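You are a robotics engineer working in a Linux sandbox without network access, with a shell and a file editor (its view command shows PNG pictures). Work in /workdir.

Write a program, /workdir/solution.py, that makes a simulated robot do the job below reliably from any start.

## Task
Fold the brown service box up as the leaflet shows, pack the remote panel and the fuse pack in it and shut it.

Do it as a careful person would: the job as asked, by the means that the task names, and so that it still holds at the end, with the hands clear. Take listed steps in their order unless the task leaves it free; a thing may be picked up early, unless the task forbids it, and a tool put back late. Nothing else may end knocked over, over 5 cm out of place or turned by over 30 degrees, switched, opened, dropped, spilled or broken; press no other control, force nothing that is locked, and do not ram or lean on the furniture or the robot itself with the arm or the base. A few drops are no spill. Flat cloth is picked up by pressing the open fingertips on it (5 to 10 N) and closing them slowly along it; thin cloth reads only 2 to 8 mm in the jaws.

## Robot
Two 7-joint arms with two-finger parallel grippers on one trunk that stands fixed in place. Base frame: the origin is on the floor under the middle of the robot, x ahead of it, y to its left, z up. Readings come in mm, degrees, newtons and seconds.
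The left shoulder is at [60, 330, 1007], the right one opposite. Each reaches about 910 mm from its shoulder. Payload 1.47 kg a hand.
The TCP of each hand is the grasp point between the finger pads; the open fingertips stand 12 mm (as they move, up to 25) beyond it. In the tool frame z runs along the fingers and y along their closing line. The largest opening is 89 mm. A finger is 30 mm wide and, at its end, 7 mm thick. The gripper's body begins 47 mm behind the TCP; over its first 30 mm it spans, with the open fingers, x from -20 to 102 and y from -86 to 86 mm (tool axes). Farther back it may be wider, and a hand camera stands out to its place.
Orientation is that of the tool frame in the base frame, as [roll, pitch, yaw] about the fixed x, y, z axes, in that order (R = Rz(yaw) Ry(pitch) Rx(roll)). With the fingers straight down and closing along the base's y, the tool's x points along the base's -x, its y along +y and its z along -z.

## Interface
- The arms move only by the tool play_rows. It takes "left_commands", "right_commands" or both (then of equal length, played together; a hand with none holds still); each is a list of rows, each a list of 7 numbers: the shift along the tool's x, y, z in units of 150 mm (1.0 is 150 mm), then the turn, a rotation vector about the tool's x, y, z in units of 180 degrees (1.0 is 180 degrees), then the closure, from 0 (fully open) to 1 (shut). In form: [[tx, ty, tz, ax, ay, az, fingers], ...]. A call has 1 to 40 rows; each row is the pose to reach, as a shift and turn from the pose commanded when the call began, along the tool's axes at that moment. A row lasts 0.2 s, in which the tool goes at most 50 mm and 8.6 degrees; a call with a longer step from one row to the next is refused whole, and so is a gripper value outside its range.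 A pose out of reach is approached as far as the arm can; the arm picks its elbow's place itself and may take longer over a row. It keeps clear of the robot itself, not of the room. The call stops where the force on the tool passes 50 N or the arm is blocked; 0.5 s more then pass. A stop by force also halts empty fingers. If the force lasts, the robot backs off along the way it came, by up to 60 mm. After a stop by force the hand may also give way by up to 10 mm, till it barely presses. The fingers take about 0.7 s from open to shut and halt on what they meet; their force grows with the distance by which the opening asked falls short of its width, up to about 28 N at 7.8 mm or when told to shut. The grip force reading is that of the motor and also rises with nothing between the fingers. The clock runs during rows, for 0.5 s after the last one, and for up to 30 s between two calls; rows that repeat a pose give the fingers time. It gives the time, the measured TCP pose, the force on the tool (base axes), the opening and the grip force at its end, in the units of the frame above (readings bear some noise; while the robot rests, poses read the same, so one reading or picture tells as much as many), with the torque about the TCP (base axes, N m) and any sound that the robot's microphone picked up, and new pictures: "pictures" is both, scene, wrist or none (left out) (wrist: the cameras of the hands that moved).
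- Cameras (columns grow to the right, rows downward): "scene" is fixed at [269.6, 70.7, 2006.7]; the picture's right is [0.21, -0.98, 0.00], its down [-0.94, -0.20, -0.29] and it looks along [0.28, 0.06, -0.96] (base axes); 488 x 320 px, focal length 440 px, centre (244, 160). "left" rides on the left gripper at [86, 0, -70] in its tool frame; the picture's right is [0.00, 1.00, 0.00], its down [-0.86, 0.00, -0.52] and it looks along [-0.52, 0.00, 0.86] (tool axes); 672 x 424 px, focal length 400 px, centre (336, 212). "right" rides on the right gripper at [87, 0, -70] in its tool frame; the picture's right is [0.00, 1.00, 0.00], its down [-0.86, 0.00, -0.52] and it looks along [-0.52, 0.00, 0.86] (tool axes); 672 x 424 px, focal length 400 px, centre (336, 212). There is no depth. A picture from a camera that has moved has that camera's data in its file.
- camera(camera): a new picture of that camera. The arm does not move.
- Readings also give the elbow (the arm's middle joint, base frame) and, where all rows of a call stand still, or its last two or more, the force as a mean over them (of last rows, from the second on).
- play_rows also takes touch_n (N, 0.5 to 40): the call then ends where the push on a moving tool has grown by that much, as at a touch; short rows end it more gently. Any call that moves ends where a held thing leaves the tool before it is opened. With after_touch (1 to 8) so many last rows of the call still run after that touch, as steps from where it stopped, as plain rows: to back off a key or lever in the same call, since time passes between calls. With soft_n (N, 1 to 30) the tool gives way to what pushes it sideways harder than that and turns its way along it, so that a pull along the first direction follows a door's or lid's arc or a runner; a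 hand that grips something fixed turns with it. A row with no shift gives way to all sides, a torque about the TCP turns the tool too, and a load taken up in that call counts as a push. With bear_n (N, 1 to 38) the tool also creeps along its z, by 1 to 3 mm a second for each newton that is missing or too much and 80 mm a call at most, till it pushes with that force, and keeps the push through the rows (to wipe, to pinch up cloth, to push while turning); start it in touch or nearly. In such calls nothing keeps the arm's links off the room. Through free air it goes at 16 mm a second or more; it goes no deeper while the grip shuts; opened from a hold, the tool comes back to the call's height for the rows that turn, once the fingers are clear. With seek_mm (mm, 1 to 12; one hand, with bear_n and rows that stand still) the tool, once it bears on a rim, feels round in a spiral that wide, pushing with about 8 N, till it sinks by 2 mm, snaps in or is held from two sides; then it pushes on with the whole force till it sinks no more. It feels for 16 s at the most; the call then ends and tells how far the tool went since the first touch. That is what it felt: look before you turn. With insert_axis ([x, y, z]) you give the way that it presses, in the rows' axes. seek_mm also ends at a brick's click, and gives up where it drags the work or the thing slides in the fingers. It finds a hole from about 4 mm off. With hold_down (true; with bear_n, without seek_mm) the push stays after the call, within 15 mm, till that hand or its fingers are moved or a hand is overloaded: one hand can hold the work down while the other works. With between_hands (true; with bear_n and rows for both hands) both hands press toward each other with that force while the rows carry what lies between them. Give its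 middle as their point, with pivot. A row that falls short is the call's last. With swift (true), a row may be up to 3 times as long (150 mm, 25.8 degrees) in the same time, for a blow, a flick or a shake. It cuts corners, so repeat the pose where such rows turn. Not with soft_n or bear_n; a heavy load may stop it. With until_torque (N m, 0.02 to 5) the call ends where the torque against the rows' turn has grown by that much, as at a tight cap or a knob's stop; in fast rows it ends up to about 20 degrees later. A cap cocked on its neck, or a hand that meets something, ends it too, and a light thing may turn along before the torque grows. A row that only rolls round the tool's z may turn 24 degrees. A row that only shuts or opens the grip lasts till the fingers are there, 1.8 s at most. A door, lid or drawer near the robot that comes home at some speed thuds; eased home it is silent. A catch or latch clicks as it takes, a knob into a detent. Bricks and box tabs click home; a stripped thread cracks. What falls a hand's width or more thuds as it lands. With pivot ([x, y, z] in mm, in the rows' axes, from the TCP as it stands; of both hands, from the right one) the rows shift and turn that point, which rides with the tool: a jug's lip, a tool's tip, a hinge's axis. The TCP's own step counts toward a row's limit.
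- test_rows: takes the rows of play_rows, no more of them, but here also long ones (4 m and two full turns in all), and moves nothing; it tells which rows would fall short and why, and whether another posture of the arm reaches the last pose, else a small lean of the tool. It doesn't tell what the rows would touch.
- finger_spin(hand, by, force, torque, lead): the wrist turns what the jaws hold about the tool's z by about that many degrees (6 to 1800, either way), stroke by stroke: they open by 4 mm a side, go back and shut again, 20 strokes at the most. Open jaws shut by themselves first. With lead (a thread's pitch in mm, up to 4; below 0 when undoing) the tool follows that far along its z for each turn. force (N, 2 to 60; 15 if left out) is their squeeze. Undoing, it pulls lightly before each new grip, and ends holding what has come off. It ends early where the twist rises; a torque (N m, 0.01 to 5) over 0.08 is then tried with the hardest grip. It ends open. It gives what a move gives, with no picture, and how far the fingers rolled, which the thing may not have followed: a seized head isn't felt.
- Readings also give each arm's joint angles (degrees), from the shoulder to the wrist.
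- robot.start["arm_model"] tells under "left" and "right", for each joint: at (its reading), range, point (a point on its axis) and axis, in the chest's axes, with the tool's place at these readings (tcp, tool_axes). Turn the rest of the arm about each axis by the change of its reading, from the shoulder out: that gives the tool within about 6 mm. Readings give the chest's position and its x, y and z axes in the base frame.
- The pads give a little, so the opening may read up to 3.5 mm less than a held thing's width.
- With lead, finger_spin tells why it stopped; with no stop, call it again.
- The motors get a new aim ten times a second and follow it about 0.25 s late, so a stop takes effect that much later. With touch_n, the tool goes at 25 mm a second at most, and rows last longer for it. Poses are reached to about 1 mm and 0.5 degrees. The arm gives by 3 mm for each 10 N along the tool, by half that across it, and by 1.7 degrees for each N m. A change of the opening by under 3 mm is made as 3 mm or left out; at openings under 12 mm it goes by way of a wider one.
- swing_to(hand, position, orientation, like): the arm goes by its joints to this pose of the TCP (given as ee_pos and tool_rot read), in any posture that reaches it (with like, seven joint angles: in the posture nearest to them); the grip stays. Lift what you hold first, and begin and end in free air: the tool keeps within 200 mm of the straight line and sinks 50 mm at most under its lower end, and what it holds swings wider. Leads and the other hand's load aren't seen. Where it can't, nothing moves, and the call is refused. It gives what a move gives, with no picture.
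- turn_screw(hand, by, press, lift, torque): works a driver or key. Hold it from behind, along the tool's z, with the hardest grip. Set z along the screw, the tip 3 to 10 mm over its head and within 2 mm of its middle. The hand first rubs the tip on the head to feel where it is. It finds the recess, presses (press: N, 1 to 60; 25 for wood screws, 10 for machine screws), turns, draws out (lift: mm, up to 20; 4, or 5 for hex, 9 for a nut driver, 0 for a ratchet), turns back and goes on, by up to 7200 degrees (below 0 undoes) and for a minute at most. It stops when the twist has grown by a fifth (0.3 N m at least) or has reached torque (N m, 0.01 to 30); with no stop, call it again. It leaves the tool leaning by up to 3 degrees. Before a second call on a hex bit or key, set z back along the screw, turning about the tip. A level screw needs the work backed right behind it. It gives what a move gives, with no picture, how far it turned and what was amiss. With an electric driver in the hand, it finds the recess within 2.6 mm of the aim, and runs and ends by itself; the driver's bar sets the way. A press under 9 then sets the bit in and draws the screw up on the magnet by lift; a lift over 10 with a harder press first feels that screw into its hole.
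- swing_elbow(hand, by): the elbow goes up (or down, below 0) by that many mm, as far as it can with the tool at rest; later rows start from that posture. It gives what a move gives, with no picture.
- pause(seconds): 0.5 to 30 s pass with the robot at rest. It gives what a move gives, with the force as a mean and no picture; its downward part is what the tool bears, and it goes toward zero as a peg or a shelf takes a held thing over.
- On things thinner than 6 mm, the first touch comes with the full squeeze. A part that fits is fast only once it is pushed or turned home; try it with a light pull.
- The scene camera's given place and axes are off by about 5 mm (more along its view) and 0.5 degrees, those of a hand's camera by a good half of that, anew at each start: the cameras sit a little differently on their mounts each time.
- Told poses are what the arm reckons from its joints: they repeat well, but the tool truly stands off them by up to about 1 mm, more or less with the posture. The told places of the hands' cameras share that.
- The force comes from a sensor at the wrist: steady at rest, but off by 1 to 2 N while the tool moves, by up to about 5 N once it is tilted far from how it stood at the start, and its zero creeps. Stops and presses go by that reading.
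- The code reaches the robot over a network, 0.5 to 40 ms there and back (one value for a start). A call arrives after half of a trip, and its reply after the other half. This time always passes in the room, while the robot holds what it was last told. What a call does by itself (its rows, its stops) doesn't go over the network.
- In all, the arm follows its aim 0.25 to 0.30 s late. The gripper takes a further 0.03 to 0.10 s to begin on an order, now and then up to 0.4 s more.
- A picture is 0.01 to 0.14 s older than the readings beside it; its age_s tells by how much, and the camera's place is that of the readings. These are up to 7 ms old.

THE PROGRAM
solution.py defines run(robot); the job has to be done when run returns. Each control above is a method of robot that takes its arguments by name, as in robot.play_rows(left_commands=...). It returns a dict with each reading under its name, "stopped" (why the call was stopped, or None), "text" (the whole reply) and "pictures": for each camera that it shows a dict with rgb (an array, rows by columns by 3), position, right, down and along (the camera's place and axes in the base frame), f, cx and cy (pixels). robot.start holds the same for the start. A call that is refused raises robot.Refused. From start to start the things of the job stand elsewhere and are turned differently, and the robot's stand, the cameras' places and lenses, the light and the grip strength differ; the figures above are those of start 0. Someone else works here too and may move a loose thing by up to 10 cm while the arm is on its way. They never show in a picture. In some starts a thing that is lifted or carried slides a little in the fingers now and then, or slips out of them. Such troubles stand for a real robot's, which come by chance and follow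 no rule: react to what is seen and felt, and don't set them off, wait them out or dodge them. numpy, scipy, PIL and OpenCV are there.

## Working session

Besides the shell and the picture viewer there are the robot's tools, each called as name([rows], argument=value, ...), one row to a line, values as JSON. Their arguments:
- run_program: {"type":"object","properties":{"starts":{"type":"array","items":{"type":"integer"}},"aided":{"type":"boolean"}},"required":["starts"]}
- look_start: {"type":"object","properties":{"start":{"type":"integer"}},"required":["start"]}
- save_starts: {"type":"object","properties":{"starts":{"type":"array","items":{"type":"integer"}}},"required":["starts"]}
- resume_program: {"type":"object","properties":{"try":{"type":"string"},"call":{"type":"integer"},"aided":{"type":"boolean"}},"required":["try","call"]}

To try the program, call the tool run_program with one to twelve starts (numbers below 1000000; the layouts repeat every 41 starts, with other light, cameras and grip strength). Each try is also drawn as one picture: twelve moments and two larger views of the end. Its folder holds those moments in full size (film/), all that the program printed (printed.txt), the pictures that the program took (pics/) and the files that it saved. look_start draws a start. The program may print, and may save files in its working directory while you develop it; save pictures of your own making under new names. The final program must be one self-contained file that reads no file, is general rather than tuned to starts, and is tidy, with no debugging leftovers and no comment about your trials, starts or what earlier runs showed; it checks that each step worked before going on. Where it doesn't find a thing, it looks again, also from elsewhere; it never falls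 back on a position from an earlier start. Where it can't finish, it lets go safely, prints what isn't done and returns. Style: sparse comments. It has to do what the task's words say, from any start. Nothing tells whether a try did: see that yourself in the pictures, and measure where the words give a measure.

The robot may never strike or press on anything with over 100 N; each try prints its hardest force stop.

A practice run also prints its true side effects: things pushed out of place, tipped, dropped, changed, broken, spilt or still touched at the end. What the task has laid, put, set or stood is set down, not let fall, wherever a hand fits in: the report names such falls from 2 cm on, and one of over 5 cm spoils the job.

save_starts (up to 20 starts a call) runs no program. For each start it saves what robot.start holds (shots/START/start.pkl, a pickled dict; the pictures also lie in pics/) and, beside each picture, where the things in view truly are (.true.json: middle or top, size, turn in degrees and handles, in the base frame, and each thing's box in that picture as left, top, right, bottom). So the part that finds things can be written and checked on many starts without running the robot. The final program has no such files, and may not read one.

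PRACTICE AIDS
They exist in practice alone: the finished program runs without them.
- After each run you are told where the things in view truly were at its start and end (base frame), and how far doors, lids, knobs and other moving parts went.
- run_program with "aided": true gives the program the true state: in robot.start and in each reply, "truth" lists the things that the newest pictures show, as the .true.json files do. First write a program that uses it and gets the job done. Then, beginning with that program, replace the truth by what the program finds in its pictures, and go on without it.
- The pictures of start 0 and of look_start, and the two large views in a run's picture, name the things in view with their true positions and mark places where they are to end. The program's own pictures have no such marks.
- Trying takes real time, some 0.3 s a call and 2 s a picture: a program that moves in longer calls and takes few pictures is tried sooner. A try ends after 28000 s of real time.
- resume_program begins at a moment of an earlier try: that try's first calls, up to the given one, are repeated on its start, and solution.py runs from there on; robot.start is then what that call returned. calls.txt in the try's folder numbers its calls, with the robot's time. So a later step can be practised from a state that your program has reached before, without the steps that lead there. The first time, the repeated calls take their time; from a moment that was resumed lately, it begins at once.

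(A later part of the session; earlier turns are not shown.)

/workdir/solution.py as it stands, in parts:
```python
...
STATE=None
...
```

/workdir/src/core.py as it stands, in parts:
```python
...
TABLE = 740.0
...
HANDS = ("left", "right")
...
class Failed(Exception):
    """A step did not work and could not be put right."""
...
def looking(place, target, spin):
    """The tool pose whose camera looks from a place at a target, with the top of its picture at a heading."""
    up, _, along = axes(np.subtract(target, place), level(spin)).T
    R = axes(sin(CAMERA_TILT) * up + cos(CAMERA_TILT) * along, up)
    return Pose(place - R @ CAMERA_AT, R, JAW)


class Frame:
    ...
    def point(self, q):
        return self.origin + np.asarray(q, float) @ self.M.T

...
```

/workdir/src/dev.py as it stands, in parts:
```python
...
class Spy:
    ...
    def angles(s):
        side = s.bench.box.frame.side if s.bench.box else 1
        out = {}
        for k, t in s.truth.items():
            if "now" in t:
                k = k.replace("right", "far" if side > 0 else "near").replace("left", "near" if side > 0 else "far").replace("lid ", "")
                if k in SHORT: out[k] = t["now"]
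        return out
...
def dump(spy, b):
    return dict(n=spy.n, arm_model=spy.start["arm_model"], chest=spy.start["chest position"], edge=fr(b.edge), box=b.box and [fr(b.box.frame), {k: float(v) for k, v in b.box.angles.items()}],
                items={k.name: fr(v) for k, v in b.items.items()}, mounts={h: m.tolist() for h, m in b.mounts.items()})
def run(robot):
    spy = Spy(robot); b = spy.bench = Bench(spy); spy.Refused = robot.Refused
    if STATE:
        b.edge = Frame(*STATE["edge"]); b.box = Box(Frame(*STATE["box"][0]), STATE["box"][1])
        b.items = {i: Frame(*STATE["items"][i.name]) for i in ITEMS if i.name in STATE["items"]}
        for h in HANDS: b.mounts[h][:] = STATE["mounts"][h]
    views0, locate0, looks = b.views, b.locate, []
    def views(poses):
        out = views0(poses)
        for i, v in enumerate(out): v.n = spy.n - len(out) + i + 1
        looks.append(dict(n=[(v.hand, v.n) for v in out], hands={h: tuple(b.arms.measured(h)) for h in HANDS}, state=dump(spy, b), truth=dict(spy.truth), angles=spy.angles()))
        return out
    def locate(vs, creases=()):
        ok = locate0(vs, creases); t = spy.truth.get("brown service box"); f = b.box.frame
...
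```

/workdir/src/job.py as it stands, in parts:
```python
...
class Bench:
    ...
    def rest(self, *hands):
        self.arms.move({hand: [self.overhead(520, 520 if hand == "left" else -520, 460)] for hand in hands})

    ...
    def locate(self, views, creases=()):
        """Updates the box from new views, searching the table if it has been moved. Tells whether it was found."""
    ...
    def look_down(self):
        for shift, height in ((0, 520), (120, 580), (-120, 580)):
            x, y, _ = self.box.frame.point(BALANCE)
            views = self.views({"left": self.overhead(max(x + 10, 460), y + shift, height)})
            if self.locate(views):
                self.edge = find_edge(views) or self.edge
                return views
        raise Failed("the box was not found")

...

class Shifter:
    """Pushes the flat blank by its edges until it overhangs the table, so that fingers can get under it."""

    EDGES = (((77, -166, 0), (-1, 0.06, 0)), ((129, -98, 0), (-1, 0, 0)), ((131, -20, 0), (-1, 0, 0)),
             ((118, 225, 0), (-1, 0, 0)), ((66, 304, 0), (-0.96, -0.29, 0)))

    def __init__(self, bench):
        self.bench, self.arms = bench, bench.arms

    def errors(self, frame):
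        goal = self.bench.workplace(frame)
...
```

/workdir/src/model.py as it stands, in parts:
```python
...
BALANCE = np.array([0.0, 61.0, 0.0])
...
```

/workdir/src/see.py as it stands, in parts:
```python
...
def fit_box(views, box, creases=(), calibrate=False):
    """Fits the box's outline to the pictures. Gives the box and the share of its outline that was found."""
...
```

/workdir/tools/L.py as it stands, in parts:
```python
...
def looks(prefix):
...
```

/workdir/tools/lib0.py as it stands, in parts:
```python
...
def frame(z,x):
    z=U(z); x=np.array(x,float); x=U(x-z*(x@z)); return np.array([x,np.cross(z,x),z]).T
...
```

```bash
cd /workdir && sed -n 380,720p src/job.py
```

```text
                                     for x, y, z, gap in way], speed=speed)
        self.let_go(holder)

    def raise_front(self):
        hand, holder = self.bench.front_hand, self.bench.lid_hand
        self.hold(holder, -8, 44, 18, lean=18, camera=-1)
        under = [self.finger(hand, (-66, y, z), UP, 50) for y, z in ((-200, 90), (-200, 20), (-200, -4), (-176, -4))]
        arc = [self.finger(hand, (np.interp(a, [30, 75], [-66, -20]), -81.5 - 90 * cos(a), 90 * sin(a)),
                           (0, sin(a), cos(a)), 50) for a in range(15, 91, 15)]
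        self.arms.go(hand, *under, speed=25)
        self.arms.go(hand, *arc, arc[-1], speed=15)
        self.arms.go(hand, *arc[:1:-1], under[0], speed=25)
        self.let_go(holder)

    def stand_sides(self):
        """One finger on each back ear, the far one first, pulls the sides upright and holds the box."""
        hand = self.bench.lid_hand
        way = [self.bench.box.frame.tip((x, 83, z), (-tan(tilt), 0, -1), (0, 1, 0), JAW) for x, z, tilt in (
            (10, 130, 11), (10, 76, 11), (8, 64, 11), (-6, 57, 11), (-8, 53, 6), (-4, 49, 0), (0, 47, 0))]
        self.arms.go(hand, *way[:2])
        self.arms.go(hand, *way[2:], speed=5)
        self.arms.press(hand, 12)

    def roll_front(self):
        hand, box = self.bench.front_hand, self.bench.box

        def pushing(wall, top, inner, lean, gap):
            bent = box.folded({"front wall": wall, "wall top": top, "inner wall": inner})
            point, push = bent.outside("inner wall", 0, -170)
            back = np.array([0, cos(lean), sin(lean)])
            return self.astride(*(point - 7 * back * np.clip(0.5 + 2 * back @ push, 0, 1))[1:], lean, gap)

        if box.angles["wall top"]:
            stages = [(40, 45, 35, 45, 0), (60, 62, 46, 30, 0), (75, 72, 48, 20, 0), (86, 80, 50, 12, 44)]
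        else:
            stages = [(min(box.angles["front wall"] - 6, 40), 0, 0, 60, 0), (50, 0, 0, 58, 0), (65, 2, 2, 54, 0),
                      (80, 4, 4, 48, 0), (90, 12, 8, 40, 0), (90, 30, 10, 32, 0), (90, 50, 10, 24, 24),
                      (90, 70, 10, 20, 50), (90, 85, 15, 16, 50), (90, 90, 30, 12, 44)]
        way = [pushing(*stage) for stage in (*stages, (90, 90, 50, 6, 36))]
        behind = way[0]._replace(p=way[0].p + box.frame.vector((0, -30, -4)))
        self.stand_sides()
        self.arms.go(hand, lifted(behind, 90), behind)
        self.arms.go(hand, *way, self.astride(-53, 8, 0, 32), speed=8)
        self.bench.box = box.folded({"wall top": 53, "inner wall": 42})
        self.lock_tabs()
        self.bench.box = box.folded({"wall top": 84, "inner wall": 96})
        self.let_go(*HANDS)

    def lock_tabs(self):
        """Each nip rocks the jaws, which eases the tabs over the base; a press from above clicks them home."""
        hand = self.bench.front_hand
        for _ in range(3):
            for _ in range(8):
                width = np.clip(self.arms.width(hand), 14, 24)
                nip = [self.astride(max(width - 90, -73.5), 8, lean, width - 10) for lean in (-4, -4, -2, 0, 2, 2)]
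                self.arms.go(hand, *[self.astride(width - 83, 8, -4, width + 5)] * 2, *nip)
                if self.arms.width(hand) < 11.5:
                    break
            else:
                self.arms.go(hand, *[self.astride(-53, z, 0, 36) for z in (8, 8, 8, 120)], speed=15)
                break
            self.arms.go(hand, *[self.astride(-78.2, 8, 0)] * 3)
            self.arms.go(hand, *[self.astride(-66, z, 0, 24) for z in (8, 8, 8, 8, 66)], speed=15)
            self.arms.go(hand, *[self.astride(-77, z, 0) for z in (66, 66, 66, 45, 45, 60)], speed=5)
            if self.arms.clicks >= 2:
                return
            self.arms.go(hand, *[self.astride(-63, z, 0, 28) for z in (66, 66, 66, 8)], speed=15)
        raise Failed("the tabs did not click into their slots")

    def raise_back(self):
        """Stands the back wall up, then lays the lid out again, so that the table can back the next folds."""
        hand, holder = self.bench.lid_hand, self.bench.front_hand

        def under(radius, a):
            point = (-102, 81.5 + radius * cos(a), radius * sin(a))
            return self.finger(hand, point, (0, -sin(a), cos(a)), 48, tilt=-20)

        self.hold(holder, -5, 0, lean=30)
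        arc = [under(np.interp(a, [40, 70], [176, 160]), a) for a in range(0, 97, 12)]
        self.arms.go(hand, lifted(under(205, -1), 90), under(205, -1), under(176, -1), speed=25)
        self.arms.go(hand, *arc, arc[-1], *arc[:2:-1], under(176, 26), under(270, 26), under(280, 55), speed=30)
        lowest = 14 if 0 < self.bench.box.angles["back wall"] < 8 else 5
        down = [self.finger(hand, (0, 81.5 + 115 * cos(a), CARD + 115 * sin(a)), lean=8)
                for a in np.linspace(64, lowest, 6)]
        self.arms.go(hand, lifted(down[0], 120), *down, *down[::-1][:4], lifted(down[2], 90), speed=25)
        self.let_go(holder)

    def on_lid(self, angle):
        return self.finger(self.bench.front_hand, (5, 81.5 + 95 * cos(angle), CARD + 1 + 95 * sin(angle)), lean=25)

    def lay_lid(self, hover, entry, follow):
        """Keeps the lid just off the table while the other hand gets under its edge, then presses it flat."""
        hand, holder = self.bench.lid_hand, self.bench.front_hand
        self.arms.go(holder, lifted(self.on_lid(40), 100), *[self.on_lid(a) for a in (40, 25, 16, hover)])
        if entry:
            self.arms.go(hand, *entry[:-1])
            self.arms.go(hand, entry[-1], speed=10)
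        self.arms.move({holder: [self.on_lid(-1)], **({hand: [follow]} if entry else {})}, speed=4)
        self.arms.press(holder, 22)

    def free_lid(self):
        way = [self.on_lid(a) for a in (3, 12, 24, 40)]
        self.arms.go(self.bench.front_hand, *way, lifted(way[-1], 90), speed=25)

    def wings(self):
        hand = self.bench.lid_hand
        entry = [self.pad(hand, x, 245, z) for x, z in ((138, 90), (138, 30), (138, 6), (113, 6))]
        self.lay_lid(7, entry if self.bench.box.angles["far wing"] <= 22 else None, self.pad(hand, 108, 245, 6))
        self.turn_in(hand, "far wing", 245, 167)
        self.turn_in(hand, "near wing", 245, 165)
        self.free_lid()

    def flap(self):
        hand = self.bench.lid_hand
        *entry, follow = [self.finger(hand, (0, y, z), UP, 55) for y, z in ((345, 110), (345, 26), (312, 26), (301, 26))]
        arc = [self.finger(hand, (0, 283.4 + 32 * cos(a), 1.4 + 32 * sin(a)), (0, -sin(a), cos(a)), 55)
               for a in range(55, 161, 15)]
        self.lay_lid(10, entry, follow)
        self.arms.go(hand, *arc, arc[-1], speed=10)
        self.arms.go(hand, *arc[:1:-1], lifted(arc[1], 80), speed=15)
        self.free_lid()

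    def shut(self):
        """The lid hand swings the lid over; the other holds the box, then nudges the flap past the front wall."""
        hand, helper, box = self.bench.lid_hand, self.bench.front_hand, self.bench.box
        wall, lid = box.angles["back wall"], box.angles["lid"]

        def behind(wall, lid, y=230):
            point, push = box.folded({"back wall": wall, "lid": lid}).outside("lid", 0, y)
            return self.finger(hand, np.maximum(point, (0, -99, 27)), push, 48)

        self.hold_at(helper, self.astride(-73, 59, 45), 10)
        start = behind(wall - 8, lid, 320)
        self.arms.go(hand, lifted(start, 90), start, behind(wall - 8, lid, 272), speed=25)
        self.arms.go(hand, *[behind(wall + t * (90 - wall), lid + 10 * t * t, 272 - 40 * t * t)
                             for t in np.linspace(0, 1, 7)],
                     *[behind(90, a) for a in np.linspace(lid + 10, 52, 4)], speed=15)
        self.arms.go(helper, self.arms.shifted(helper, UP * 10), self.astride(-100, 64, 55), speed=10)
        self.arms.go(hand, behind(90, 62), behind(90, 71), speed=8)
        self.arms.go(helper, self.astride(-57, 64, 55), speed=8)
        blocked = self.arms.go(hand, behind(90, 75), behind(90, 78.5), touch_n=7)
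        self.arms.go(helper, self.astride(-100, 64, 55), speed=8)
        if not blocked:
            blocked = self.arms.go(hand, *[behind(90, a) for a in (81, 84, 87)], touch_n=9)
        if not blocked:
            self.arms.go(hand, *[behind(90, a) for a in (90, 92, 94, 94)], speed=5)
        self.arms.go(hand, *[behind(90, a) for a in (75, 60, 45, 30)], speed=20)
        self.let_go(*HANDS)


class Packer:
    """Carries the items with the right hand, low over the table."""

    SLOTS = dict(zip(ITEMS, (33, -35)))
    LEAN = 15

    def __init__(self, bench):
        self.bench, self.arms = bench, bench.arms

    def scan(self, *items):
        """Looks over the table to the right of the box until it has seen the items."""
        bench, views = self.bench, []
        for depth, along in ((200, -230), (200, -480), (300, -60), (80, -60), (330, -350), (150, 80)):
            x, y, _ = bench.edge.point((depth, along, 0))
            views += bench.views({"right": bench.overhead(np.clip(x, 440, 740), y)})
            places = {item: find_item(views, item, bench.edge) for item in items}
            if all(places.values()) and len(views) > 1:
                bench.items.update(places)
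                return views
        raise Failed("not found on the table: " + ", ".join(item.name for item in items if not places[item]))

    def grasp(self, item):
        """The least slanted grip across the item that the arm reaches."""
        frame = self.bench.items[item]
        outward = self.arms.outward("right", frame.origin)
        for skew, lean in product((0, 15, -15, 30, -30), (self.LEAN, 28, 40)):
            ahead = level(frame.yaw + skew)
            ahead *= np.sign(ahead @ outward)
            gap = JAW if skew else item.size[1] + 22
            pose = Frame(frame.origin, 0).tip(UP * (5.5 + 12 * sin(lean)), DOWN + ahead * tan(lean), ahead, gap)
            if self.arms.reaches("right", pose):
                return pose
        raise Failed(f"the {item.name} is out of reach")

    def holds(self, item):
        return abs(self.arms.width("right") - item.size[1] - 2) < 6.5

    def pick(self, item):
        for _ in range(6):
            before, grip = self.bench.items[item], self.grasp(item)
            hover = Pose(grip.p - level(heading(grip.R[:, 0])) * 50 + UP * 120, grip.R, JAW)
            now = find_item(self.bench.views({"right": hover}), item, self.bench.edge)
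            if not now:
                self.scan(item)
                continue
            self.bench.items[item] = now
            if np.linalg.norm(now.origin - before.origin) > 25:
                continue
            grip = self.grasp(item)
            self.arms.go("right", lifted(grip, 70), lifted(grip, 26))
            if not self.arms.go("right", grip, touch_n=5):
                shut = grip._replace(gap=item.size[1] - 8)
                self.arms.go("right", *[shut] * 4, lifted(shut, 12), speed=10, loaded=True)
                if self.holds(item):
                    return shut
            self.arms.go("right", *[self.arms.shifted("right", 0, grip.gap)] * 3, lifted(grip, 90))
        raise Failed(f"the {item.name} could not be picked up")

    def carry(self, item, grip, point, spin):
        """Sets the held item down on a point with the camera at a heading, rising only to pass over the box."""
        R = turn(UP * np.radians(spin - heading(grip.R[:, 0])))
        down = Pose(point + R @ (grip.p - self.bench.items[item].origin), R @ grip.R, grip.gap)
        card = self.bench.box.rim()

        def clear(pose):
            near = np.linalg.norm((card - pose.p)[:, :2], axis=1) < 90
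            return lifted(pose, (card[near, 2] - TABLE + 14).max(initial=32))

        way = [clear(between(grip, down, t)) for t in np.linspace(0, 1, 16)]
        self.arms.go("right", *way, lifted(down, 30), speed=25, loaded=True)
        if self.holds(item):
            self.arms.go("right", lifted(down, 4), lifted(down, 1), lifted(down, -4), touch_n=4)
        ajar = self.arms.shifted("right", UP, max(self.arms.width("right"), item.size[1]) + 9)
        self.arms.go("right", *[ajar] * 4, lifted(ajar, 10), lifted(ajar, 30), lifted(ajar, 130))

    def limit(self):
        """How far to the right the hands go while they fold."""
        ends = self.bench.workplace(self.bench.box.frame).point([(0, -187, 0), (0, 324, 0)])
        return min(self.bench.edge.local(ends)[:, 1]) - 130

    def put_aside(self, item, views):
        bench, limit = self.bench, self.limit()
        room = clearance(views, bench.edge, bench.box, ignore=16)
        spots = [bench.edge.point((depth, along, 0)) for depth in range(90, 260, 20)
                 for along in np.arange(limit - 20, limit - 300, -20)]
        spots = [p for p in spots if room(p)[0] > 85 and np.linalg.norm(p - self.arms.chain["right"].shoulder) < 720]
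        if not spots:
            raise Failed(f"there is no room to put the {item.name} aside")
        spot = min(spots, key=lambda p: np.linalg.norm(p - bench.items[item].origin))
        self.carry(item, self.pick(item), spot, heading(self.arms.outward("right", spot)))

    def make_room(self):
        bench = self.bench
        bench.rest("left")
        for _ in range(8):
            views = self.scan(*ITEMS)
            along = {item: bench.edge.local(frame.origin)[1] for item, frame in bench.items.items()}
            item = min((item for item in ITEMS if along[item] > self.limit()), key=along.get, default=None)
            if not item:
                return bench.rest("right")
            self.put_aside(item, views)
        raise Failed("the items could not be put aside")

    def is_packed(self, item, place):
        """Whether the item lies in its half of the box, clear of where the wings and the flap go."""
        length, width, _ = item.size
        corners = place.point(block((-length / 2, length / 2), (-width / 2, width / 2), (0,)))
        x, y, _ = self.bench.box.frame.local(corners).T
        return np.abs(x).max() < 70 and np.abs(y).max() < 64 and (x * np.sign(self.SLOTS[item])).min() > 0

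    def pack(self):
        bench = self.bench
        for _ in range(10):
            views = bench.look()
            places = {item: find_item(views, item, bench.edge) for item in ITEMS}
            item = next((i for i in ITEMS if not (places[i] and self.is_packed(i, places[i]))), None)
            if not item:
                return
            Folder(bench).slide_in()
            bench.rest("left")
            views = self.scan(item)
            if -self.grasp(item).R[2, 2] < cos(self.LEAN + 5):
                self.put_aside(item, views)
                continue
            grip = self.pick(item)
            if np.linalg.norm(grip.p - bench.box.frame.origin) > 250:
                bench.look_down()
                bench.rest("left")
            frame = bench.box.frame
            self.carry(item, grip, frame.point((self.SLOTS[item], 0, CARD)), frame.yaw + 90)
        raise Failed("the items do not both lie in the box")


def plan_steps(bench):
    folder, packer = Folder(bench), Packer(bench)

    def fold(action, wanted, prepare=None):
        return partial(folder.fold, action, wanted, prepare)

    def pair(name, span):
        return {"far " + name: span, "near " + name: span}

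    upright = (80, 100)
    return [
        ("find the box", bench.survey),
        ("make room", packer.make_room),
        ("measure the left camera", partial(bench.calibrate, "left")),
        ("bring the box to the table's edge", Shifter(bench).to_edge),
        ("measure the right camera", partial(bench.calibrate, "right")),
        ("raise the far side", fold(folder.far_side, {"far side": (52, 82)})),
        ("raise the near side", fold(folder.near_side, {"near side": (52, 82)})),
        ("fold the front ears in", fold(partial(folder.ears, -1), pair("front ear", (58, 110)))),
        ("fold the back ears in", fold(partial(folder.ears, 1), pair("back ear", (62, 110)))),
        ("raise the front wall", fold(folder.raise_front, {"front wall": (28, 62)})),
        ("roll the front wall over the ears", fold(folder.roll_front, {"front wall": upright, **pair("side", upright)})),
        ("raise the back wall", fold(folder.raise_back, {"back wall": (7, 28)})),
        ("fold the wings in", fold(folder.wings, pair("wing", (74, 100)))),
        ("fold the flap in", fold(folder.flap, {"flap": (66, 104)})),
        ("slide the box onto the table", folder.slide_in),
        ("pack the remote panel and the fuse pack", packer.pack),
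        ("shut the lid", fold(folder.shut, {"lid": (80, 110), "back wall": upright}, folder.slide_in)),
        ("take the hands away", partial(bench.rest, *HANDS)),
    ]


def run(robot):
    bench = Bench(robot)
    steps = plan_steps(bench)
    for done, (_, step) in enumerate(steps):
        try:
            step()
        except (Failed, robot.Refused) as failure:
            bench.arms.give_up()
            print(f"Stopped: {failure}. Not done: " + "; ".join(name for name, _ in steps[done:]) + ".")
            return
    print("The box is folded, packed and shut.")
```

```bash
cd /workdir && cat tools/build.py tools/lg tools/snaps && python3 tools/build.py dev 99
```

```text
import sys,json,glob,os
# build.py final | dev LAST | dev LAST RUNPREFIX FIRST | exp FILE RUNPREFIX STATE CALL
src="\n\n".join(open(f'/workdir/src/{f}.py').read() for f in('core','model','see','job'))
if sys.argv[1]!='final':
    state,first,last=None,0,sys.argv[2]
    if len(sys.argv)>3:
        d=glob.glob(f'/workdir/runs/{sys.argv[3]}*')[0]; first=int(sys.argv[4]); state=json.load(open(f'{d}/state{first}.json'))
        if len(sys.argv)>5: state['n']=int(sys.argv[5])
        print('resume',d.split('/')[-1],state['n'])
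    if sys.argv[1]=='exp':
        src+="\n"+open(sys.argv[2]).read()+f"\ndef plan_steps(b): return [('exp',lambda:experiment(b,b.arms))]*{first+1}\n"; last=first
    src+=open('/workdir/src/dev.py').read()+f"\nSTATE={state!r}\nFIRST={first}\nSNAP={os.environ.get('SNAP','dict()')}\nLAST={last}\n"
open('/workdir/solution.py','w').write(src); compile(src,'s','exec')
#!/bin/bash
# lg [n-th newest]: short log
sed -E 's/ q\([^)]*\)//g' $(/workdir/tools/last $1)/log.txt | grep -vE "^[0-9]+ (views|straighten|rest|let_go|hold|shove|survey)( [lr]\([^)]*\) g[0-9]+( F\([^)]*\))?)+ *$" | cut -c1-190
#!/bin/bash
# snaps cols scale names...
d=$(/workdir/tools/last); c=$1; s=$2; shift 2; python3 /workdir/tools/mont.py /tmp/m.png $c $s $(for n in "$@"; do echo $d/s$n.jpg; done)
```

run_program(starts=[22], aided=true)

```text
start 22: the program ran to its end; ended at 634 s after 214 calls; force stops 0; side effects: none; picture: runs/031_start22/film.png
truly, at the start (base frame, mm): brown service box middle [565.0, 222.0, 741.0], turned 12.0 degrees; remote panel middle [534.0, -176.0, 751.0], turned -175.0 degrees; brown service box inside top [565.0, 223.0, 743.0], turned 12.0 degrees; fuse pack middle [735.0, -196.0, 752.0], turned 164.0 degrees; brown service box left side middle [461.0, 199.0, 741.0], turned to -0.0 degrees (shut 90.0, open 0.0); brown service box left back ear middle [439.0, 302.0, 741.0], turned to 0.0 degrees (shut 90.0, open 0.0); brown service box left front ear middle [485.0, 94.0, 741.0], turned to -0.0 degrees (shut 90.0, open 0.0); brown service box back wall middle [542.0, 325.0, 741.0], turned to -0.0 degrees (shut 90.0, open 0.0); brown service box front wall middle [588.0, 118.0, 741.0], turned to -0.0 degrees (shut 90.0, open 0.0);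 brown service box left lid wing middle [426.0, 406.0, 741.0], turned to 0.0 degrees (shut 90.0, open 0.0); brown service box wall top middle [594.0, 91.0, 741.0], turned to -0.0 degrees (shut 90.0, open 0.0); brown service box inner wall middle [600.0, 64.0, 741.0], turned to 0.0 degrees (shut 90.0, open 0.0); brown service box lid middle [520.0, 424.0, 741.0], turned to 0.0 degrees (shut 90.0, open 0.0); brown service box right side middle [669.0, 245.0, 741.0], turned to -0.0 degrees (shut 90.0, open 0.0); brown service box right back ear middle [646.0, 348.0, 741.0], turned to 0.0 degrees (shut 90.0, open 0.0); brown service box right front ear middle [692.0, 140.0, 741.0], turned to -0.0 degrees (shut 90.0, open 0.0)
truly, at the end (base frame, mm): brown service box middle [472.0, 21.0, 741.0], turned 5.0 degrees; remote panel middle [551.0, -307.0, 751.0], turned 93.0 degrees; brown service box inside top [471.0, 22.0, 743.0], turned 5.0 degrees; fuse pack middle [691.0, -313.0, 752.0], turned 92.0 degrees; brown service box wall top middle [478.0, -58.0, 791.0], turned to 82.4 degrees (shut 90.0, open 0.0); brown service box front wall middle [478.0, -61.0, 766.0], turned to 89.5 degrees (shut 90.0, open 0.0); brown service box inner wall middle [478.0, -54.0, 767.0], turned to 96.7 degrees (shut 90.0, open 0.0); brown service box left front ear middle [427.0, -62.0, 765.0], turned to 89.6 degrees (shut 90.0, open 0.0); brown service box lid flap middle [446.0, 323.0, 742.0], turned to 0.0 degrees (shut 90.0, open 0.0); brown service box lid middle [454.0, 227.0, 742.0], turned to -0.0 degrees (shut 90.0, open 0.0); brown service box left lid wing middle [358.0, 222.0, 742.0], turned to 0.0 degrees (shut 90.0, open 0.0); brown service box right lid wing middle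 [550.0, 238.0, 742.0], turned to 0.0 degrees (shut 90.0, open 0.0); brown service box right side middle [552.0, 27.0, 766.0], turned to 91.6 degrees (shut 90.0, open 0.0); brown service box left side middle [391.0, 14.0, 766.0], turned to 91.6 degrees (shut 90.0, open 0.0); brown service box left back ear middle [411.0, 97.0, 765.0], turned to 83.5 degrees (shut 90.0, open 0.0); brown service box back wall middle [463.0, 127.0, 742.0], turned to 0.0 degrees (shut 90.0, open 0.0)
truly, parts that move: brown service box left side turns from 90 (shut) to 0 (open) degrees: -0 at the start, -0 to 134.1 on the way, 91.6 at the end; brown service box left back ear turns from 90 (shut) to 0 (open) degrees: 0 at the start, -0.1 to 164.7 on the way, 83.5 at the end; brown service box left front ear turns from 90 (shut) to 0 (open) degrees: -0 at the start, -0.1 to 164.6 on the way, 89.6 at the end; brown service box back wall turns from 90 (shut) to 0 (open) degrees: -0 at the start, -0.3 to 1.6 on the way, 0 at the end; brown service box front wall turns from 90 (shut) to 0 (open) degrees: -0 at the start, -0 to 90.5 on the way, 89.5 at the end; brown service box left lid wing turns from 90 (shut) to 0 (open) degrees: 0 at the start, 0 to 0 on the way, 0 at the end; brown service box wall top turns from 90 (shut) to 0 (open) degrees: -0 at the start, -0 to 98.2 on the way, 82.4 at the end; brown service box inner wall turns from 90 (shut) to 0 (open) degrees: 0 at the start, 0 to 110 on the way, 96.7 at the end
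FAILED roll the front wall over the ears the tabs did not click into their slots
```

```bash
cd /workdir && tools/lg
```

```text
== 0 find the box (call 0)
== 1 make room (call 6)
14 pick r(52 -449 35) g68 
15 pick r(52 -448 9) g68 
16 pick r(52 -448 17) g45 G22 
17 carry r(-15 -553 35) g45 G22 
18 carry r(-15 -554 5) g45 G22 stopped in row 3 (right hand): the force on the tool changed by as much as was asked; the commanded pose now lies on the row's line, as far along as the tool g
19 carry r(-16 -553 138) g55 
26 pick r(-139 -381 35) g72 
27 pick r(-139 -381 9) g72 
28 pick r(-139 -380 17) g50 G23 
29 carry r(-152 -511 35) g50 G23 
30 carry r(-152 -511 5) g50 G23 stopped in row 3 (right hand): the force on the tool changed by as much as was asked; the commanded pose now lies on the row's line, as far along as the tool 
31 carry r(-152 -510 138) g59 
== 2 measure the left camera (call 37)
  LOOK 39 True q=0.56 at 564.1 221.6 13.0 err -0.9 -0.4 1.0 edge 429/5.5 
== 3 bring the box to the table's edge (call 45)
  LOOK 47 True q=1.00 at 563.8 217.5 12.5 err -1.2 -4.5 0.5 edge 429/5.5 
49 shove l(0 348 -0) g76 stopped in row 4 (left hand): the force on the tool changed by as much as was asked; the commanded pose now lies on the row's line, as far along as the tool got
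  LOOK 54 True q=1.00 at 570.6 29.3 5.1 err -2.4 -1.7 0.1 edge 429/5.3 
56 shove l(152 58 -1) g78 stopped in row 4 (left hand): the force on the tool changed by as much as was asked; the commanded pose now lies on the row's line, as far along as the tool got
  LOOK 60 True q=0.99 at 493.7 23.8 5.4 err -3.3 -1.2 0.4 edge 429/5.5 
62 shove l(152 58 -1) g76 stopped in row 4 (left hand): the force on the tool changed by as much as was asked; the commanded pose now lies on the row's line, as far along as the tool got
  LOOK 66 True q=1.00 at 463.6 21.2 5.4 err -3.4 -0.8 0.4 edge 428/5.6 
== 4 measure the right camera (call 67)
  LOOK 70 False q=0.40 at 463.6 21.2 5.4 err -3.4 -0.8 0.4 edge 428/5.5 
== 5 raise the far side (call 75)
76 far_side l(-112 38 -1) g0 r(124 -38 25) g52 tilt=10 
77 far_side r(100 -38 26) g52 
78 far_side l(-112 38 79) g0 
79 hold_at l(20 22 17) g0 F(-3 2 10) Fs=12 tilt=4 
80 hold_at l(20 22 13) g0 F(-1 1 18) Fs=25 tilt=0 
81 turn_in r(33 -37 54) g50 F(4 1 1) Fs=134 
82 turn_in r(70 -99 117) g49 Fs=69 
  LOOK 86 True q=0.55 at 460.3 21.7 3.4 err -2.7 0.7 -0.6  Fs=71/69
== 6 raise the near side (call 87)
88 drag r(100 -9 57) g36 
89 drag r(94 4 20) g3 G20 Fs=70 
90 drag r(132 -24 131) g30 
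  LOOK 92 False q=0.50 at 466.2 22.3 5.5 err -0.8 0.3 -0.5  Fs=71/69
  LOOK 95 True q=0.57 at 464.5 22.3 5.0 err -2.5 0.3 -1.0  Fs=71/69
97 hold_at l(-12 23 12) g0 
98 hold_at l(-12 23 11) g0 F(-4 1 19) Fs=69 
99 turn_in r(-105 -37 2) g50 
100 turn_in r(-33 -36 51) g50 F(-3 0 2) Ns=134 
101 turn_in r(-70 -99 119) g50 Ns=69 
  LOOK 105 True q=0.58 at 464.9 22.0 4.9 err -3.1 0.0 -1.1  Fs=71/69 Ns=62/69
== 7 fold the front ears in (call 106)
107 hold_at l(0 101 12) g0 
108 hold_at l(0 101 11) g0 F(-2 1 10) 
109 ears r(159 -118 32) g60 
110 ears r(76 -49 32) g18 Fs=88 Ffe=162 
111 ears r(83 -89 100) g61 Fs=66 Ffe=87 
112 ears r(-158 -115 31) g61 
113 ears r(-75 -48 32) g17 Ns=83 Nfe=165 
114 ears r(-84 -91 100) g61 Ns=65 Nfe=86 
  LOOK 117 True q=0.61 at 465.1 21.3 5.1 err -3.9 -1.7 -0.9  Fs=68/66 Ffe=65/87 Ns=58/65 Nfe=86/86
== 8 fold the back ears in (call 118)
119 hold_at r(0 -101 12) g0 F(-0 -0 2) 
120 hold_at r(0 -101 12) g0 F(-2 -0 11) 
121 ears l(158 116 32) g60 
122 ears l(76 50 31) g16 Fs=92 Fbe=164 
123 ears l(84 91 99) g58 Fs=66 Fbe=85 
124 ears l(-159 115 32) g58 
125 ears l(-75 49 32) g16 Ns=87 Nbe=165 
126 ears l(-84 89 100) g58 Ns=66 Nbe=86 
  LOOK 129 True q=0.62 at 464.9 21.2 5.3 err -3.1 -1.8 -0.7  Fs=69/66 Ffe=65/87 Fbe=76/85 Ns=58/66 Nfe=92/86 Nbe=82/86
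== 9 raise the front wall (call 130)
131 hold_at l(-8 30 7) g0 
132 hold_at l(-8 30 5) g0 F(-3 1 19) 
133 raise_front r(-66 -179 -16) g0 fw=3 
134 raise_front r(-20 -91 79) g0 Nfe=88 fw=86 wt=6 iw=5 
135 raise_front r(-67 -203 78) g0 Nfe=86 fw=41 wt=1 iw=1 
  LOOK 138 True q=0.66 at 465.6 23.2 5.6 err -3.4 0.2 -0.4  fw=39/41 Fs=68/66 Ffe=68/87 Fbe=82/85 Ns=57/66 Nfe=91/86 Nbe=85/86
== 10 roll the front wall over the ears (call 139)
140 stand_sides l(10 84 76) g89 
141 stand_sides l(0 82 50) g90 F(0 0 4) Ns=78 Fs=74 
142 stand_sides l(-1 83 41) g91 F(1 0 5) Ns=86 Fs=84 
143 roll_front r(1 -190 39) g0 Ns=92 Nfe=88 Fs=92 Fbe=84 
144 roll_front r(2 -67 12) g33 F(-1 -1 5) Nfe=90 fw=90 wt=98 iw=50 Ffe=90 
145 lock_tabs r(0 -75 11) g18 F(-1 -3 6) G12 Nbe=84 fw=89 wt=79 iw=88 
146 lock_tabs r(0 -78 9) g10 F(0 -3 1) G8 wt=70 iw=110 
147 lock_tabs r(-0 -79 9) g10 F(1 -4 3) G22 
148 lock_tabs r(-1 -76 66) g24 wt=72 iw=106 
149 lock_tabs r(1 -78 60) g0 wt=82 iw=97 heard: click, click
150 let_go l(-5 86 117) g89 r(0 -78 150) g0 Nbe=82 Fbe=80 
  LOOK 154 True q=0.72 at 469.2 22.6 6.4 err 1.2 -0.4 0.4  fw=85/90 Fs=97/92 Ffe=85/90 Fbe=79/80 Ns=80/92 Nfe=81/90 Nbe=82/82
156 stand_sides l(10 83 75) g89 
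157 stand_sides l(-0 83 46) g89 
158 stand_sides l(-0 82 46) g89 F(-2 1 13) 
159 roll_front r(0 -139 60) g0 
160 roll_front r(2 -69 13) g39 F(0 -2 6) Nbe=75 Fbe=76 
161 lock_tabs r(2 -69 13) g34 F(0 3 5) G6 
162 lock_tabs r(2 -68 14) g34 F(0 3 5) G7 
163 lock_tabs r(2 -68 14) g34 F(0 4 6) G6 
164 lock_tabs r(2 -69 14) g34 F(-2 2 8) G6 
165 lock_tabs r(2 -69 14) g34 F(1 4 6) G7 
166 lock_tabs r(2 -68 15) g34 F(0 4 7) G4 
167 lock_tabs r(2 -68 14) g34 F(0 3 6) G6 
168 lock_tabs r(2 -68 14) g34 F(-2 4 6) G6 
169 lock_tabs r(-0 -70 121) g36 
170 withdraw l(-2 84 199) g89 
171 withdraw r(0 -71 281) g36 
  LOOK 173 True q=0.70 at 471.2 18.5 6.0 err 1.2 1.5 0.0  fw=87/90 Fs=97/92 Ffe=84/90 Fbe=78/76 Ns=79/92 Nfe=81/90 Nbe=78/75
175 stand_sides l(9 84 74) g89 
176 stand_sides l(-0 84 47) g89 
177 stand_sides l(0 82 46) g89 F(-2 0 14) 
178 roll_front r(0 -139 60) g0 Nbe=77 Fbe=78 
179 roll_front r(2 -68 13) g35 F(-0 -3 7) Nbe=71 Fbe=75 
180 lock_tabs r(2 -69 13) g34 F(-0 3 6) G6 
181 lock_tabs r(2 -68 15) g35 F(-0 3 8) G7 
182 lock_tabs r(2 -68 14) g34 F(-0 2 6) G6 
183 lock_tabs r(2 -68 14) g34 F(-1 3 9) G6 
184 lock_tabs r(2 -68 14) g34 F(-0 3 6) G6 
185 lock_tabs r(2 -69 14) g34 F(1 3 6) G6 
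186 lock_tabs r(2 -69 13) g34 F(-1 2 7) G6 
187 lock_tabs r(2 -68 13) g34 F(0 3 6) G6 
188 lock_tabs r(-0 -70 121) g36 bw=2 tilt=2 
189 withdraw l(-2 84 197) g89 bw=-0 tilt=0 
190 withdraw r(-0 -71 281) g36 
  LOOK 194 True q=0.70 at 473.0 12.7 5.5 err 1.0 -0.3 0.5  fw=85/90 Fs=97/92 Ffe=86/90 Fbe=77/74 Ns=79/92 Nfe=81/90 Nbe=74/72
196 stand_sides l(10 82 77) g89 
197 stand_sides l(-0 82 48) g89 
198 stand_sides l(-0 81 45) g90 F(-2 1 14) Nbe=74 Fbe=76 
199 roll_front r(0 -140 60) g0 tilt=2 
200 roll_front r(3 -75 10) g40 F(1 -12 4) G6 Nbe=79 fw=90 Fbe=80 tilt=0 
201 lock_tabs r(3 -76 11) g35 F(0 -6 4) G11 
202 lock_tabs r(2 -75 11) g35 F(1 -5 4) G10 Nbe=81 
203 lock_tabs r(3 -75 11) g35 F(1 -5 4) G11 Nbe=82 Fbe=83 
204 lock_tabs r(2 -74 11) g35 F(0 -4 4) G10 
205 lock_tabs r(3 -74 11) g35 F(2 -3 3) G10 
206 lock_tabs r(2 -74 11) g35 F(0 -3 4) G10 
207 lock_tabs r(2 -74 11) g35 F(1 -3 3) G10 Nbe=84 Fbe=84 
208 lock_tabs r(2 -73 11) g35 F(1 -3 3) G10 
209 lock_tabs r(0 -71 121) g36 
210 withdraw l(-3 84 198) g89 Fbe=82 
211 withdraw r(-0 -71 280) g36 
  LOOK 213 True q=0.72 at 472.5 20.0 5.1 err 0.5 -1.0 0.1  fw=88/90 Fs=97/92 Ffe=86/90 Fbe=76/82 Ns=79/92 Nfe=83/90 Nbe=70/84
Traceback (most recent call last):
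  File "solution.py", line 1453, in run
    step()
    ~~~~^^
  File "solution.py", line 995, in fold
    raise Failed(trouble or ", ".join(wrong))
<run_path>.Failed: the tabs did not click into their slots
```

```bash
cd /workdir && cat tools/show.py tools/L.py && ls runs/031_start22 runs/031_start22/pics | head -70
```

```text
exec(open('/workdir/tools/L.py').read())
# show.py RUN scale raw|fit look-numbers
L=looks(sys.argv[1]); ims=[]
for n in sys.argv[4:]:
    l=L[int(n.split('.')[0])]; b=l['box']
    if sys.argv[3]=='fit': b=fit_box(l['views'],b,[k for k,a in b.angles.items() if a])[0]
    ims+=[overlay(v,b if sys.argv[3]!='raw' else None) for i,v in enumerate(l['views']) if '.' not in n or int(n[-1])==i]
sheet(ims,min(len(ims),3 if len(ims)%3==0 else 2),float(sys.argv[2]))
import pickle,json,glob,time,sys,os
for _f in ('core','model','see'): exec(compile(open(f'/workdir/src/{_f}.py').read(),_f,'exec'))
np.set_printoptions(precision=1,suppress=True,linewidth=200)
def overlay(view,box=None,items=()):
    im=np.clip(view.rgb,0,255).astype('u1')[:,:,::-1].copy()
    im[~view.seen]=im[~view.seen]//2+np.array([40,0,40],'u1')
    if box:
        for f in view.faces(box): cv2.polylines(im,[np.round(np.clip(f,-9999,9999)*8).astype('i4')],True,(0,0,255),1,cv2.LINE_AA,3)
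    for it,fr in items:
        l,w,h=it.size; c=np.array([(-l/2,-w/2,h),(l/2,-w/2,h),(l/2,w/2,h),(-l/2,w/2,h)])
        cv2.polylines(im,[np.round(view.project(fr.point(c))*8).astype('i4')],True,(0,255,0),1,cv2.LINE_AA,3)
    return im
def sheet(ims,cols,scale,out='/tmp/m.png'):
    ims=list(ims)+[ims[0]*0]*(-len(ims)%cols)
    M=np.vstack([np.hstack(ims[i:i+cols]) for i in range(0,len(ims),cols)])
    cv2.imwrite(out,cv2.resize(M,None,fx=scale,fy=scale,interpolation=cv2.INTER_AREA))
def looks(prefix):
    d=glob.glob(f'/workdir/runs/{prefix}*')[0]; out=[]; files=sorted(f for f in glob.glob(d+'/pics/*.png') if not f.split('/')[-1].startswith('000'))
    L=pickle.load(open(d+'/looks.pkl','rb')); files=files[len(files)-sum(len(l['n']) for l in L):]
    for l in L:
        st=l['state']; l['views']=[]
        for h,n in l['n']:
            f=files.pop(0); c=json.load(open(f[:-4]+'.json')); c['rgb']=cv2.imread(f)[:,:,::-1]
            l['views'].append(View(h,c,{k:Pose(*v) for k,v in l['hands'].items()},np.array(st['mounts'][h])))
        l['box']=st['box'] and Box(Frame(*st['box'][0]),st['box'][1]); l['edge']=st['edge'] and Frame(*st['edge']); out.append(l)
    return {l['n'][0][1]:l for l in out}
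runs/031_start22:
calls.txt
film
film.png
log.txt
looks.pkl
pics
printed.txt
solution.py
state0.json
state1.json
state10.json
state2.json
state3.json
state4.json
state5.json
state6.json
state7.json
state8.json
state9.json

runs/031_start22/pics:
000_left.json
000_left.png
000_right.json
000_right.png
000_scene.json
000_scene.png
006_left.json
006_left.png
007_right.json
007_right.png
011_right.json
011_right.png
013_right.json
013_right.png
016_right.json
016_right.png
026_right.json
026_right.png
029_right.json
029_right.png
031_right.json
031_right.png
044_right.json
044_right.png
046_right.json
046_right.png
050_left.json
050_left.png
052_left.json
052_left.png
056_left.json
056_left.png
060_left.json
060_left.png
070_left.json
070_left.png
078_left.json
078_left.png
085_left.json
085_left.png
090_right.json
090_right.png
093_right.json
093_right.png
095_right.json
095_right.png
110_right.json
110_right.png
```

```bash
cd /workdir && python3 - <<'E'
exec(open('/workdir/tools/L.py').read())
L=looks('031'); print(list(L))
for n in (39,70,86): print(L[n]['state']['mounts'])
E
python3 tools/show.py 031 0.55 fit 39 41 44 70 72 74
```

```text
[5, 9, 11, 13, 21, 23, 25, 34, 36, 39, 41, 44, 47, 54, 60, 66, 70, 72, 74, 86, 92, 95, 105, 117, 129, 138, 154, 173, 194, 213]
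{'left': [0.0, 0.0, 0.0, 0.0, 0.0, 0.0], 'right': [0.0, 0.0, 0.0, 0.0, 0.0, 0.0]}
{'left': [2.5928355509903565, -1.4325687826367066, -5.0246351763976085, 0.09759644710707074, -0.03964540719923018, 0.05261614783760074], 'right': [0.0, 0.0, 0.0, 0.0, 0.0, 0.0]}
{'left': [2.5928355509903565, -1.4325687826367066, -5.0246351763976085, 0.09759644710707074, -0.03964540719923018, 0.05261614783760074], 'right': [0.0, 0.0, 0.0, 0.0, 0.0, 0.0]}
```

View /tmp/m.png

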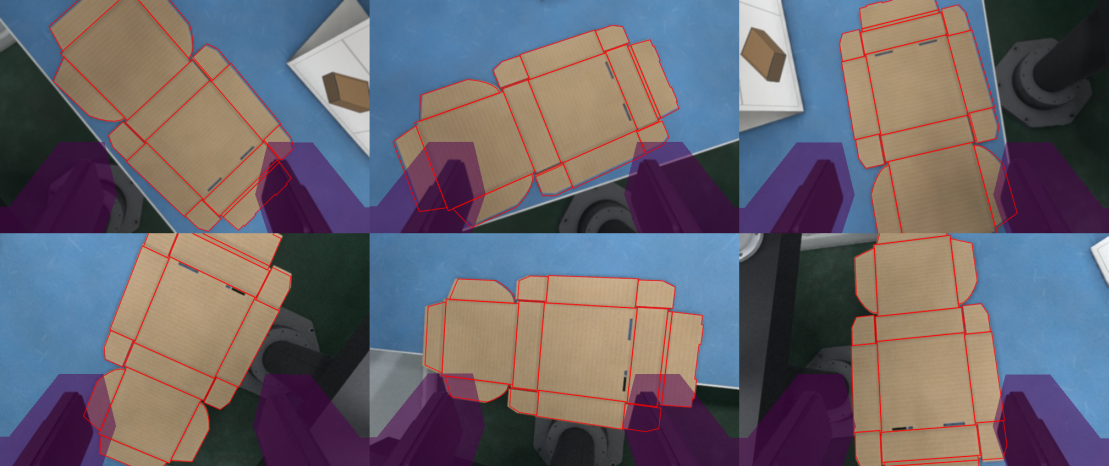

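```bash
cd /workdir && python3 - <<'E'
exec(open('/workdir/tools/L.py').read())
L=looks('031')
def T(l): t=l['truth']['brown service box']; return np.r_[t['centre'][:2],t['yaw']]
def E(b,l): return np.r_[b.frame.origin[:2],b.frame.yaw]-T(l)
M={'left':np.zeros(6),'right':np.zeros(6)}
for l in L.values():
    for v in l['views']: v.mount=M[v.hand]
for ns in ((39,41,44),(70,72,74)):
    vs=[L[n]['views'][0] for n in ns]; b=L[ns[0]]['box']
    print([E(fit_box([v],b)[0],L[ns[0]]) for v in vs])
    for k in range(2):
        b,q=fit_box(vs,b,calibrate=True); print(q,E(b,L[ns[0]]),np.round(M[vs[0].hand],2).tolist())
    print([E(fit_box([v],b)[0],L[ns[0]]) for v in vs])
for n in (47,54,60,66,86,92,95,105,117,129,138,154,173):
    l=L[n]; b=l['box']; cr=[k for k,a in b.angles.items() if a and k not in ('wall top','inner wall')]
    b,q=fit_box(l['views'],b,cr); print(n,round(q,2),E(b,l),{k:(round(b.angles[k]),round(l['angles'].get(k,-1))) for k in cr})
E
```

```text
[array([-1.7, -1.9,  0.8]), array([-4.9,  3.2,  0.6]), array([-0.1,  0.9,  0.6])]
0.9982905982905983 [-0.7 -1.   0.7] [2.59, -1.43, -5.02, 0.1, -0.04, 0.05]
0.9982905982905983 [-0.7 -1.   0.7] [2.59, -1.43, -5.02, 0.1, -0.04, 0.05]
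[array([-0.6, -1.3,  0.7]), array([-0.9,  0.1,  0.7]), array([-0.8, -1. ,  0.6])]
[array([3.7, 6.2, 0.4]), array([-2.1,  3.8,  0.3]), array([-7.7,  1.3,  0.3])]
0.9384615384615385 [-1.1  1.   0.4] [3.47, -0.82, 1.92, -0.02, 0.37, 0.03]
0.9384615384615385 [-1.1  1.   0.4] [3.46, -0.82, 1.92, -0.02, 0.37, 0.03]
[array([-1.1,  1.4,  0.4]), array([-1.1,  0.5,  0.4]), array([-1.3,  1.3,  0.4])]
47 1.0 [-1.2 -4.5  0.5] {}
54 1.0 [-2.4 -1.7  0.1] {}
60 0.99 [-3.3 -1.2  0.4] {}
66 1.0 [-3.4 -0.8  0.4] {}
86 0.95 [-0.2  0.9  0. ] {'far side': (67, 69)}
92 0.96 [-0.2 -0.5 -0.4] {'far side': (68, 69)}
95 0.93 [ 0.1  0.7 -0.4] {'far side': (67, 69)}
105 0.96 [-0.2  0.5 -0.4] {'far side': (67, 69), 'near side': (66, 69)}
117 0.98 [-0.3 -0.9 -0. ] {'far side': (64, 66), 'far front ear': (81, 87), 'near side': (62, 65), 'near front ear': (77, 86)}
129 0.94 [ 0.2 -0.9  0.3] {'far side': (64, 66), 'far front ear': (68, 87), 'far back ear': (80, 85), 'near side': (63, 66), 'near front ear': (83, 86), 'near back ear': (81, 86)}
138 0.98 [-0.7  0.7  0.3] {'front wall': (40, 41), 'far side': (64, 66), 'far front ear': (70, 87), 'far back ear': (84, 85), 'near side': (63, 66), 'near front ear': (77, 86), 'near back ear': (83, 86)}
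154 0.96 [0.2 0.1 0.2] {'front wall': (84, 90), 'far side': (89, 92), 'far front ear': (84, 90), 'far back ear': (82, 80), 'near side': (88, 92), 'near front ear': (92, 90), 'near back ear': (85, 82)}
173 0.96 [ 0.8  1.3 -0. ] {'front wall': (86, 90), 'far side': (90, 92), 'far front ear': (84, 90), 'far back ear': (81, 76), 'near side': (88, 92), 'near front ear': (83, 90), 'near back ear': (82, 75)}
```

```bash
cd /workdir && python3 - <<'E'
p='src/job.py'; s=open(p).read()
old=s[s.index('        x, y, _ = self.box.frame.point(BALANCE)\n        side, views = 1 if hand'):s.index('\n\nclass Shifter')]
new='''        side = 1 if hand == "left" else -1
        for _ in range(3):
            x, y, _ = self.box.frame.point(BALANCE)
            place = np.array([np.clip(x + 30, 420, 520), y + 70 * side, TABLE + 400])
            views = [self.views({hand: looking(place, (x, y, TABLE), spin * side)})[0] for spin in (60, -10, -90)]
            self.locate(views[-1:])
            box, share = fit_box(views, self.box, calibrate=True)
            if share > 0.8:
                self.box = box
                return self.rest(hand)
            self.mounts[hand][:] = 0
        raise Failed(f"the {hand} camera's pictures do not agree")
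'''
s=s.replace(old,new)
s=s.replace('''        if box.angles["wall top"]:
            stages''','''        if self.arms.clicks >= 2:
            return
        if box.angles["wall top"]:
            stages''')
open(p,'w').write(s)
p='src/dev.py'; s=open(p).read()
s=s.replace('mounts={h: m.tolist()','clicks=b.arms.clicks, mounts={h: m.tolist()').replace('        for h in HANDS: b.mounts','        b.arms.clicks = STATE.get("clicks", 0)\n        for h in HANDS: b.mounts')
open(p,'w').write(s)
E
python3 tools/build.py dev 99
```

```text
(no output)
```

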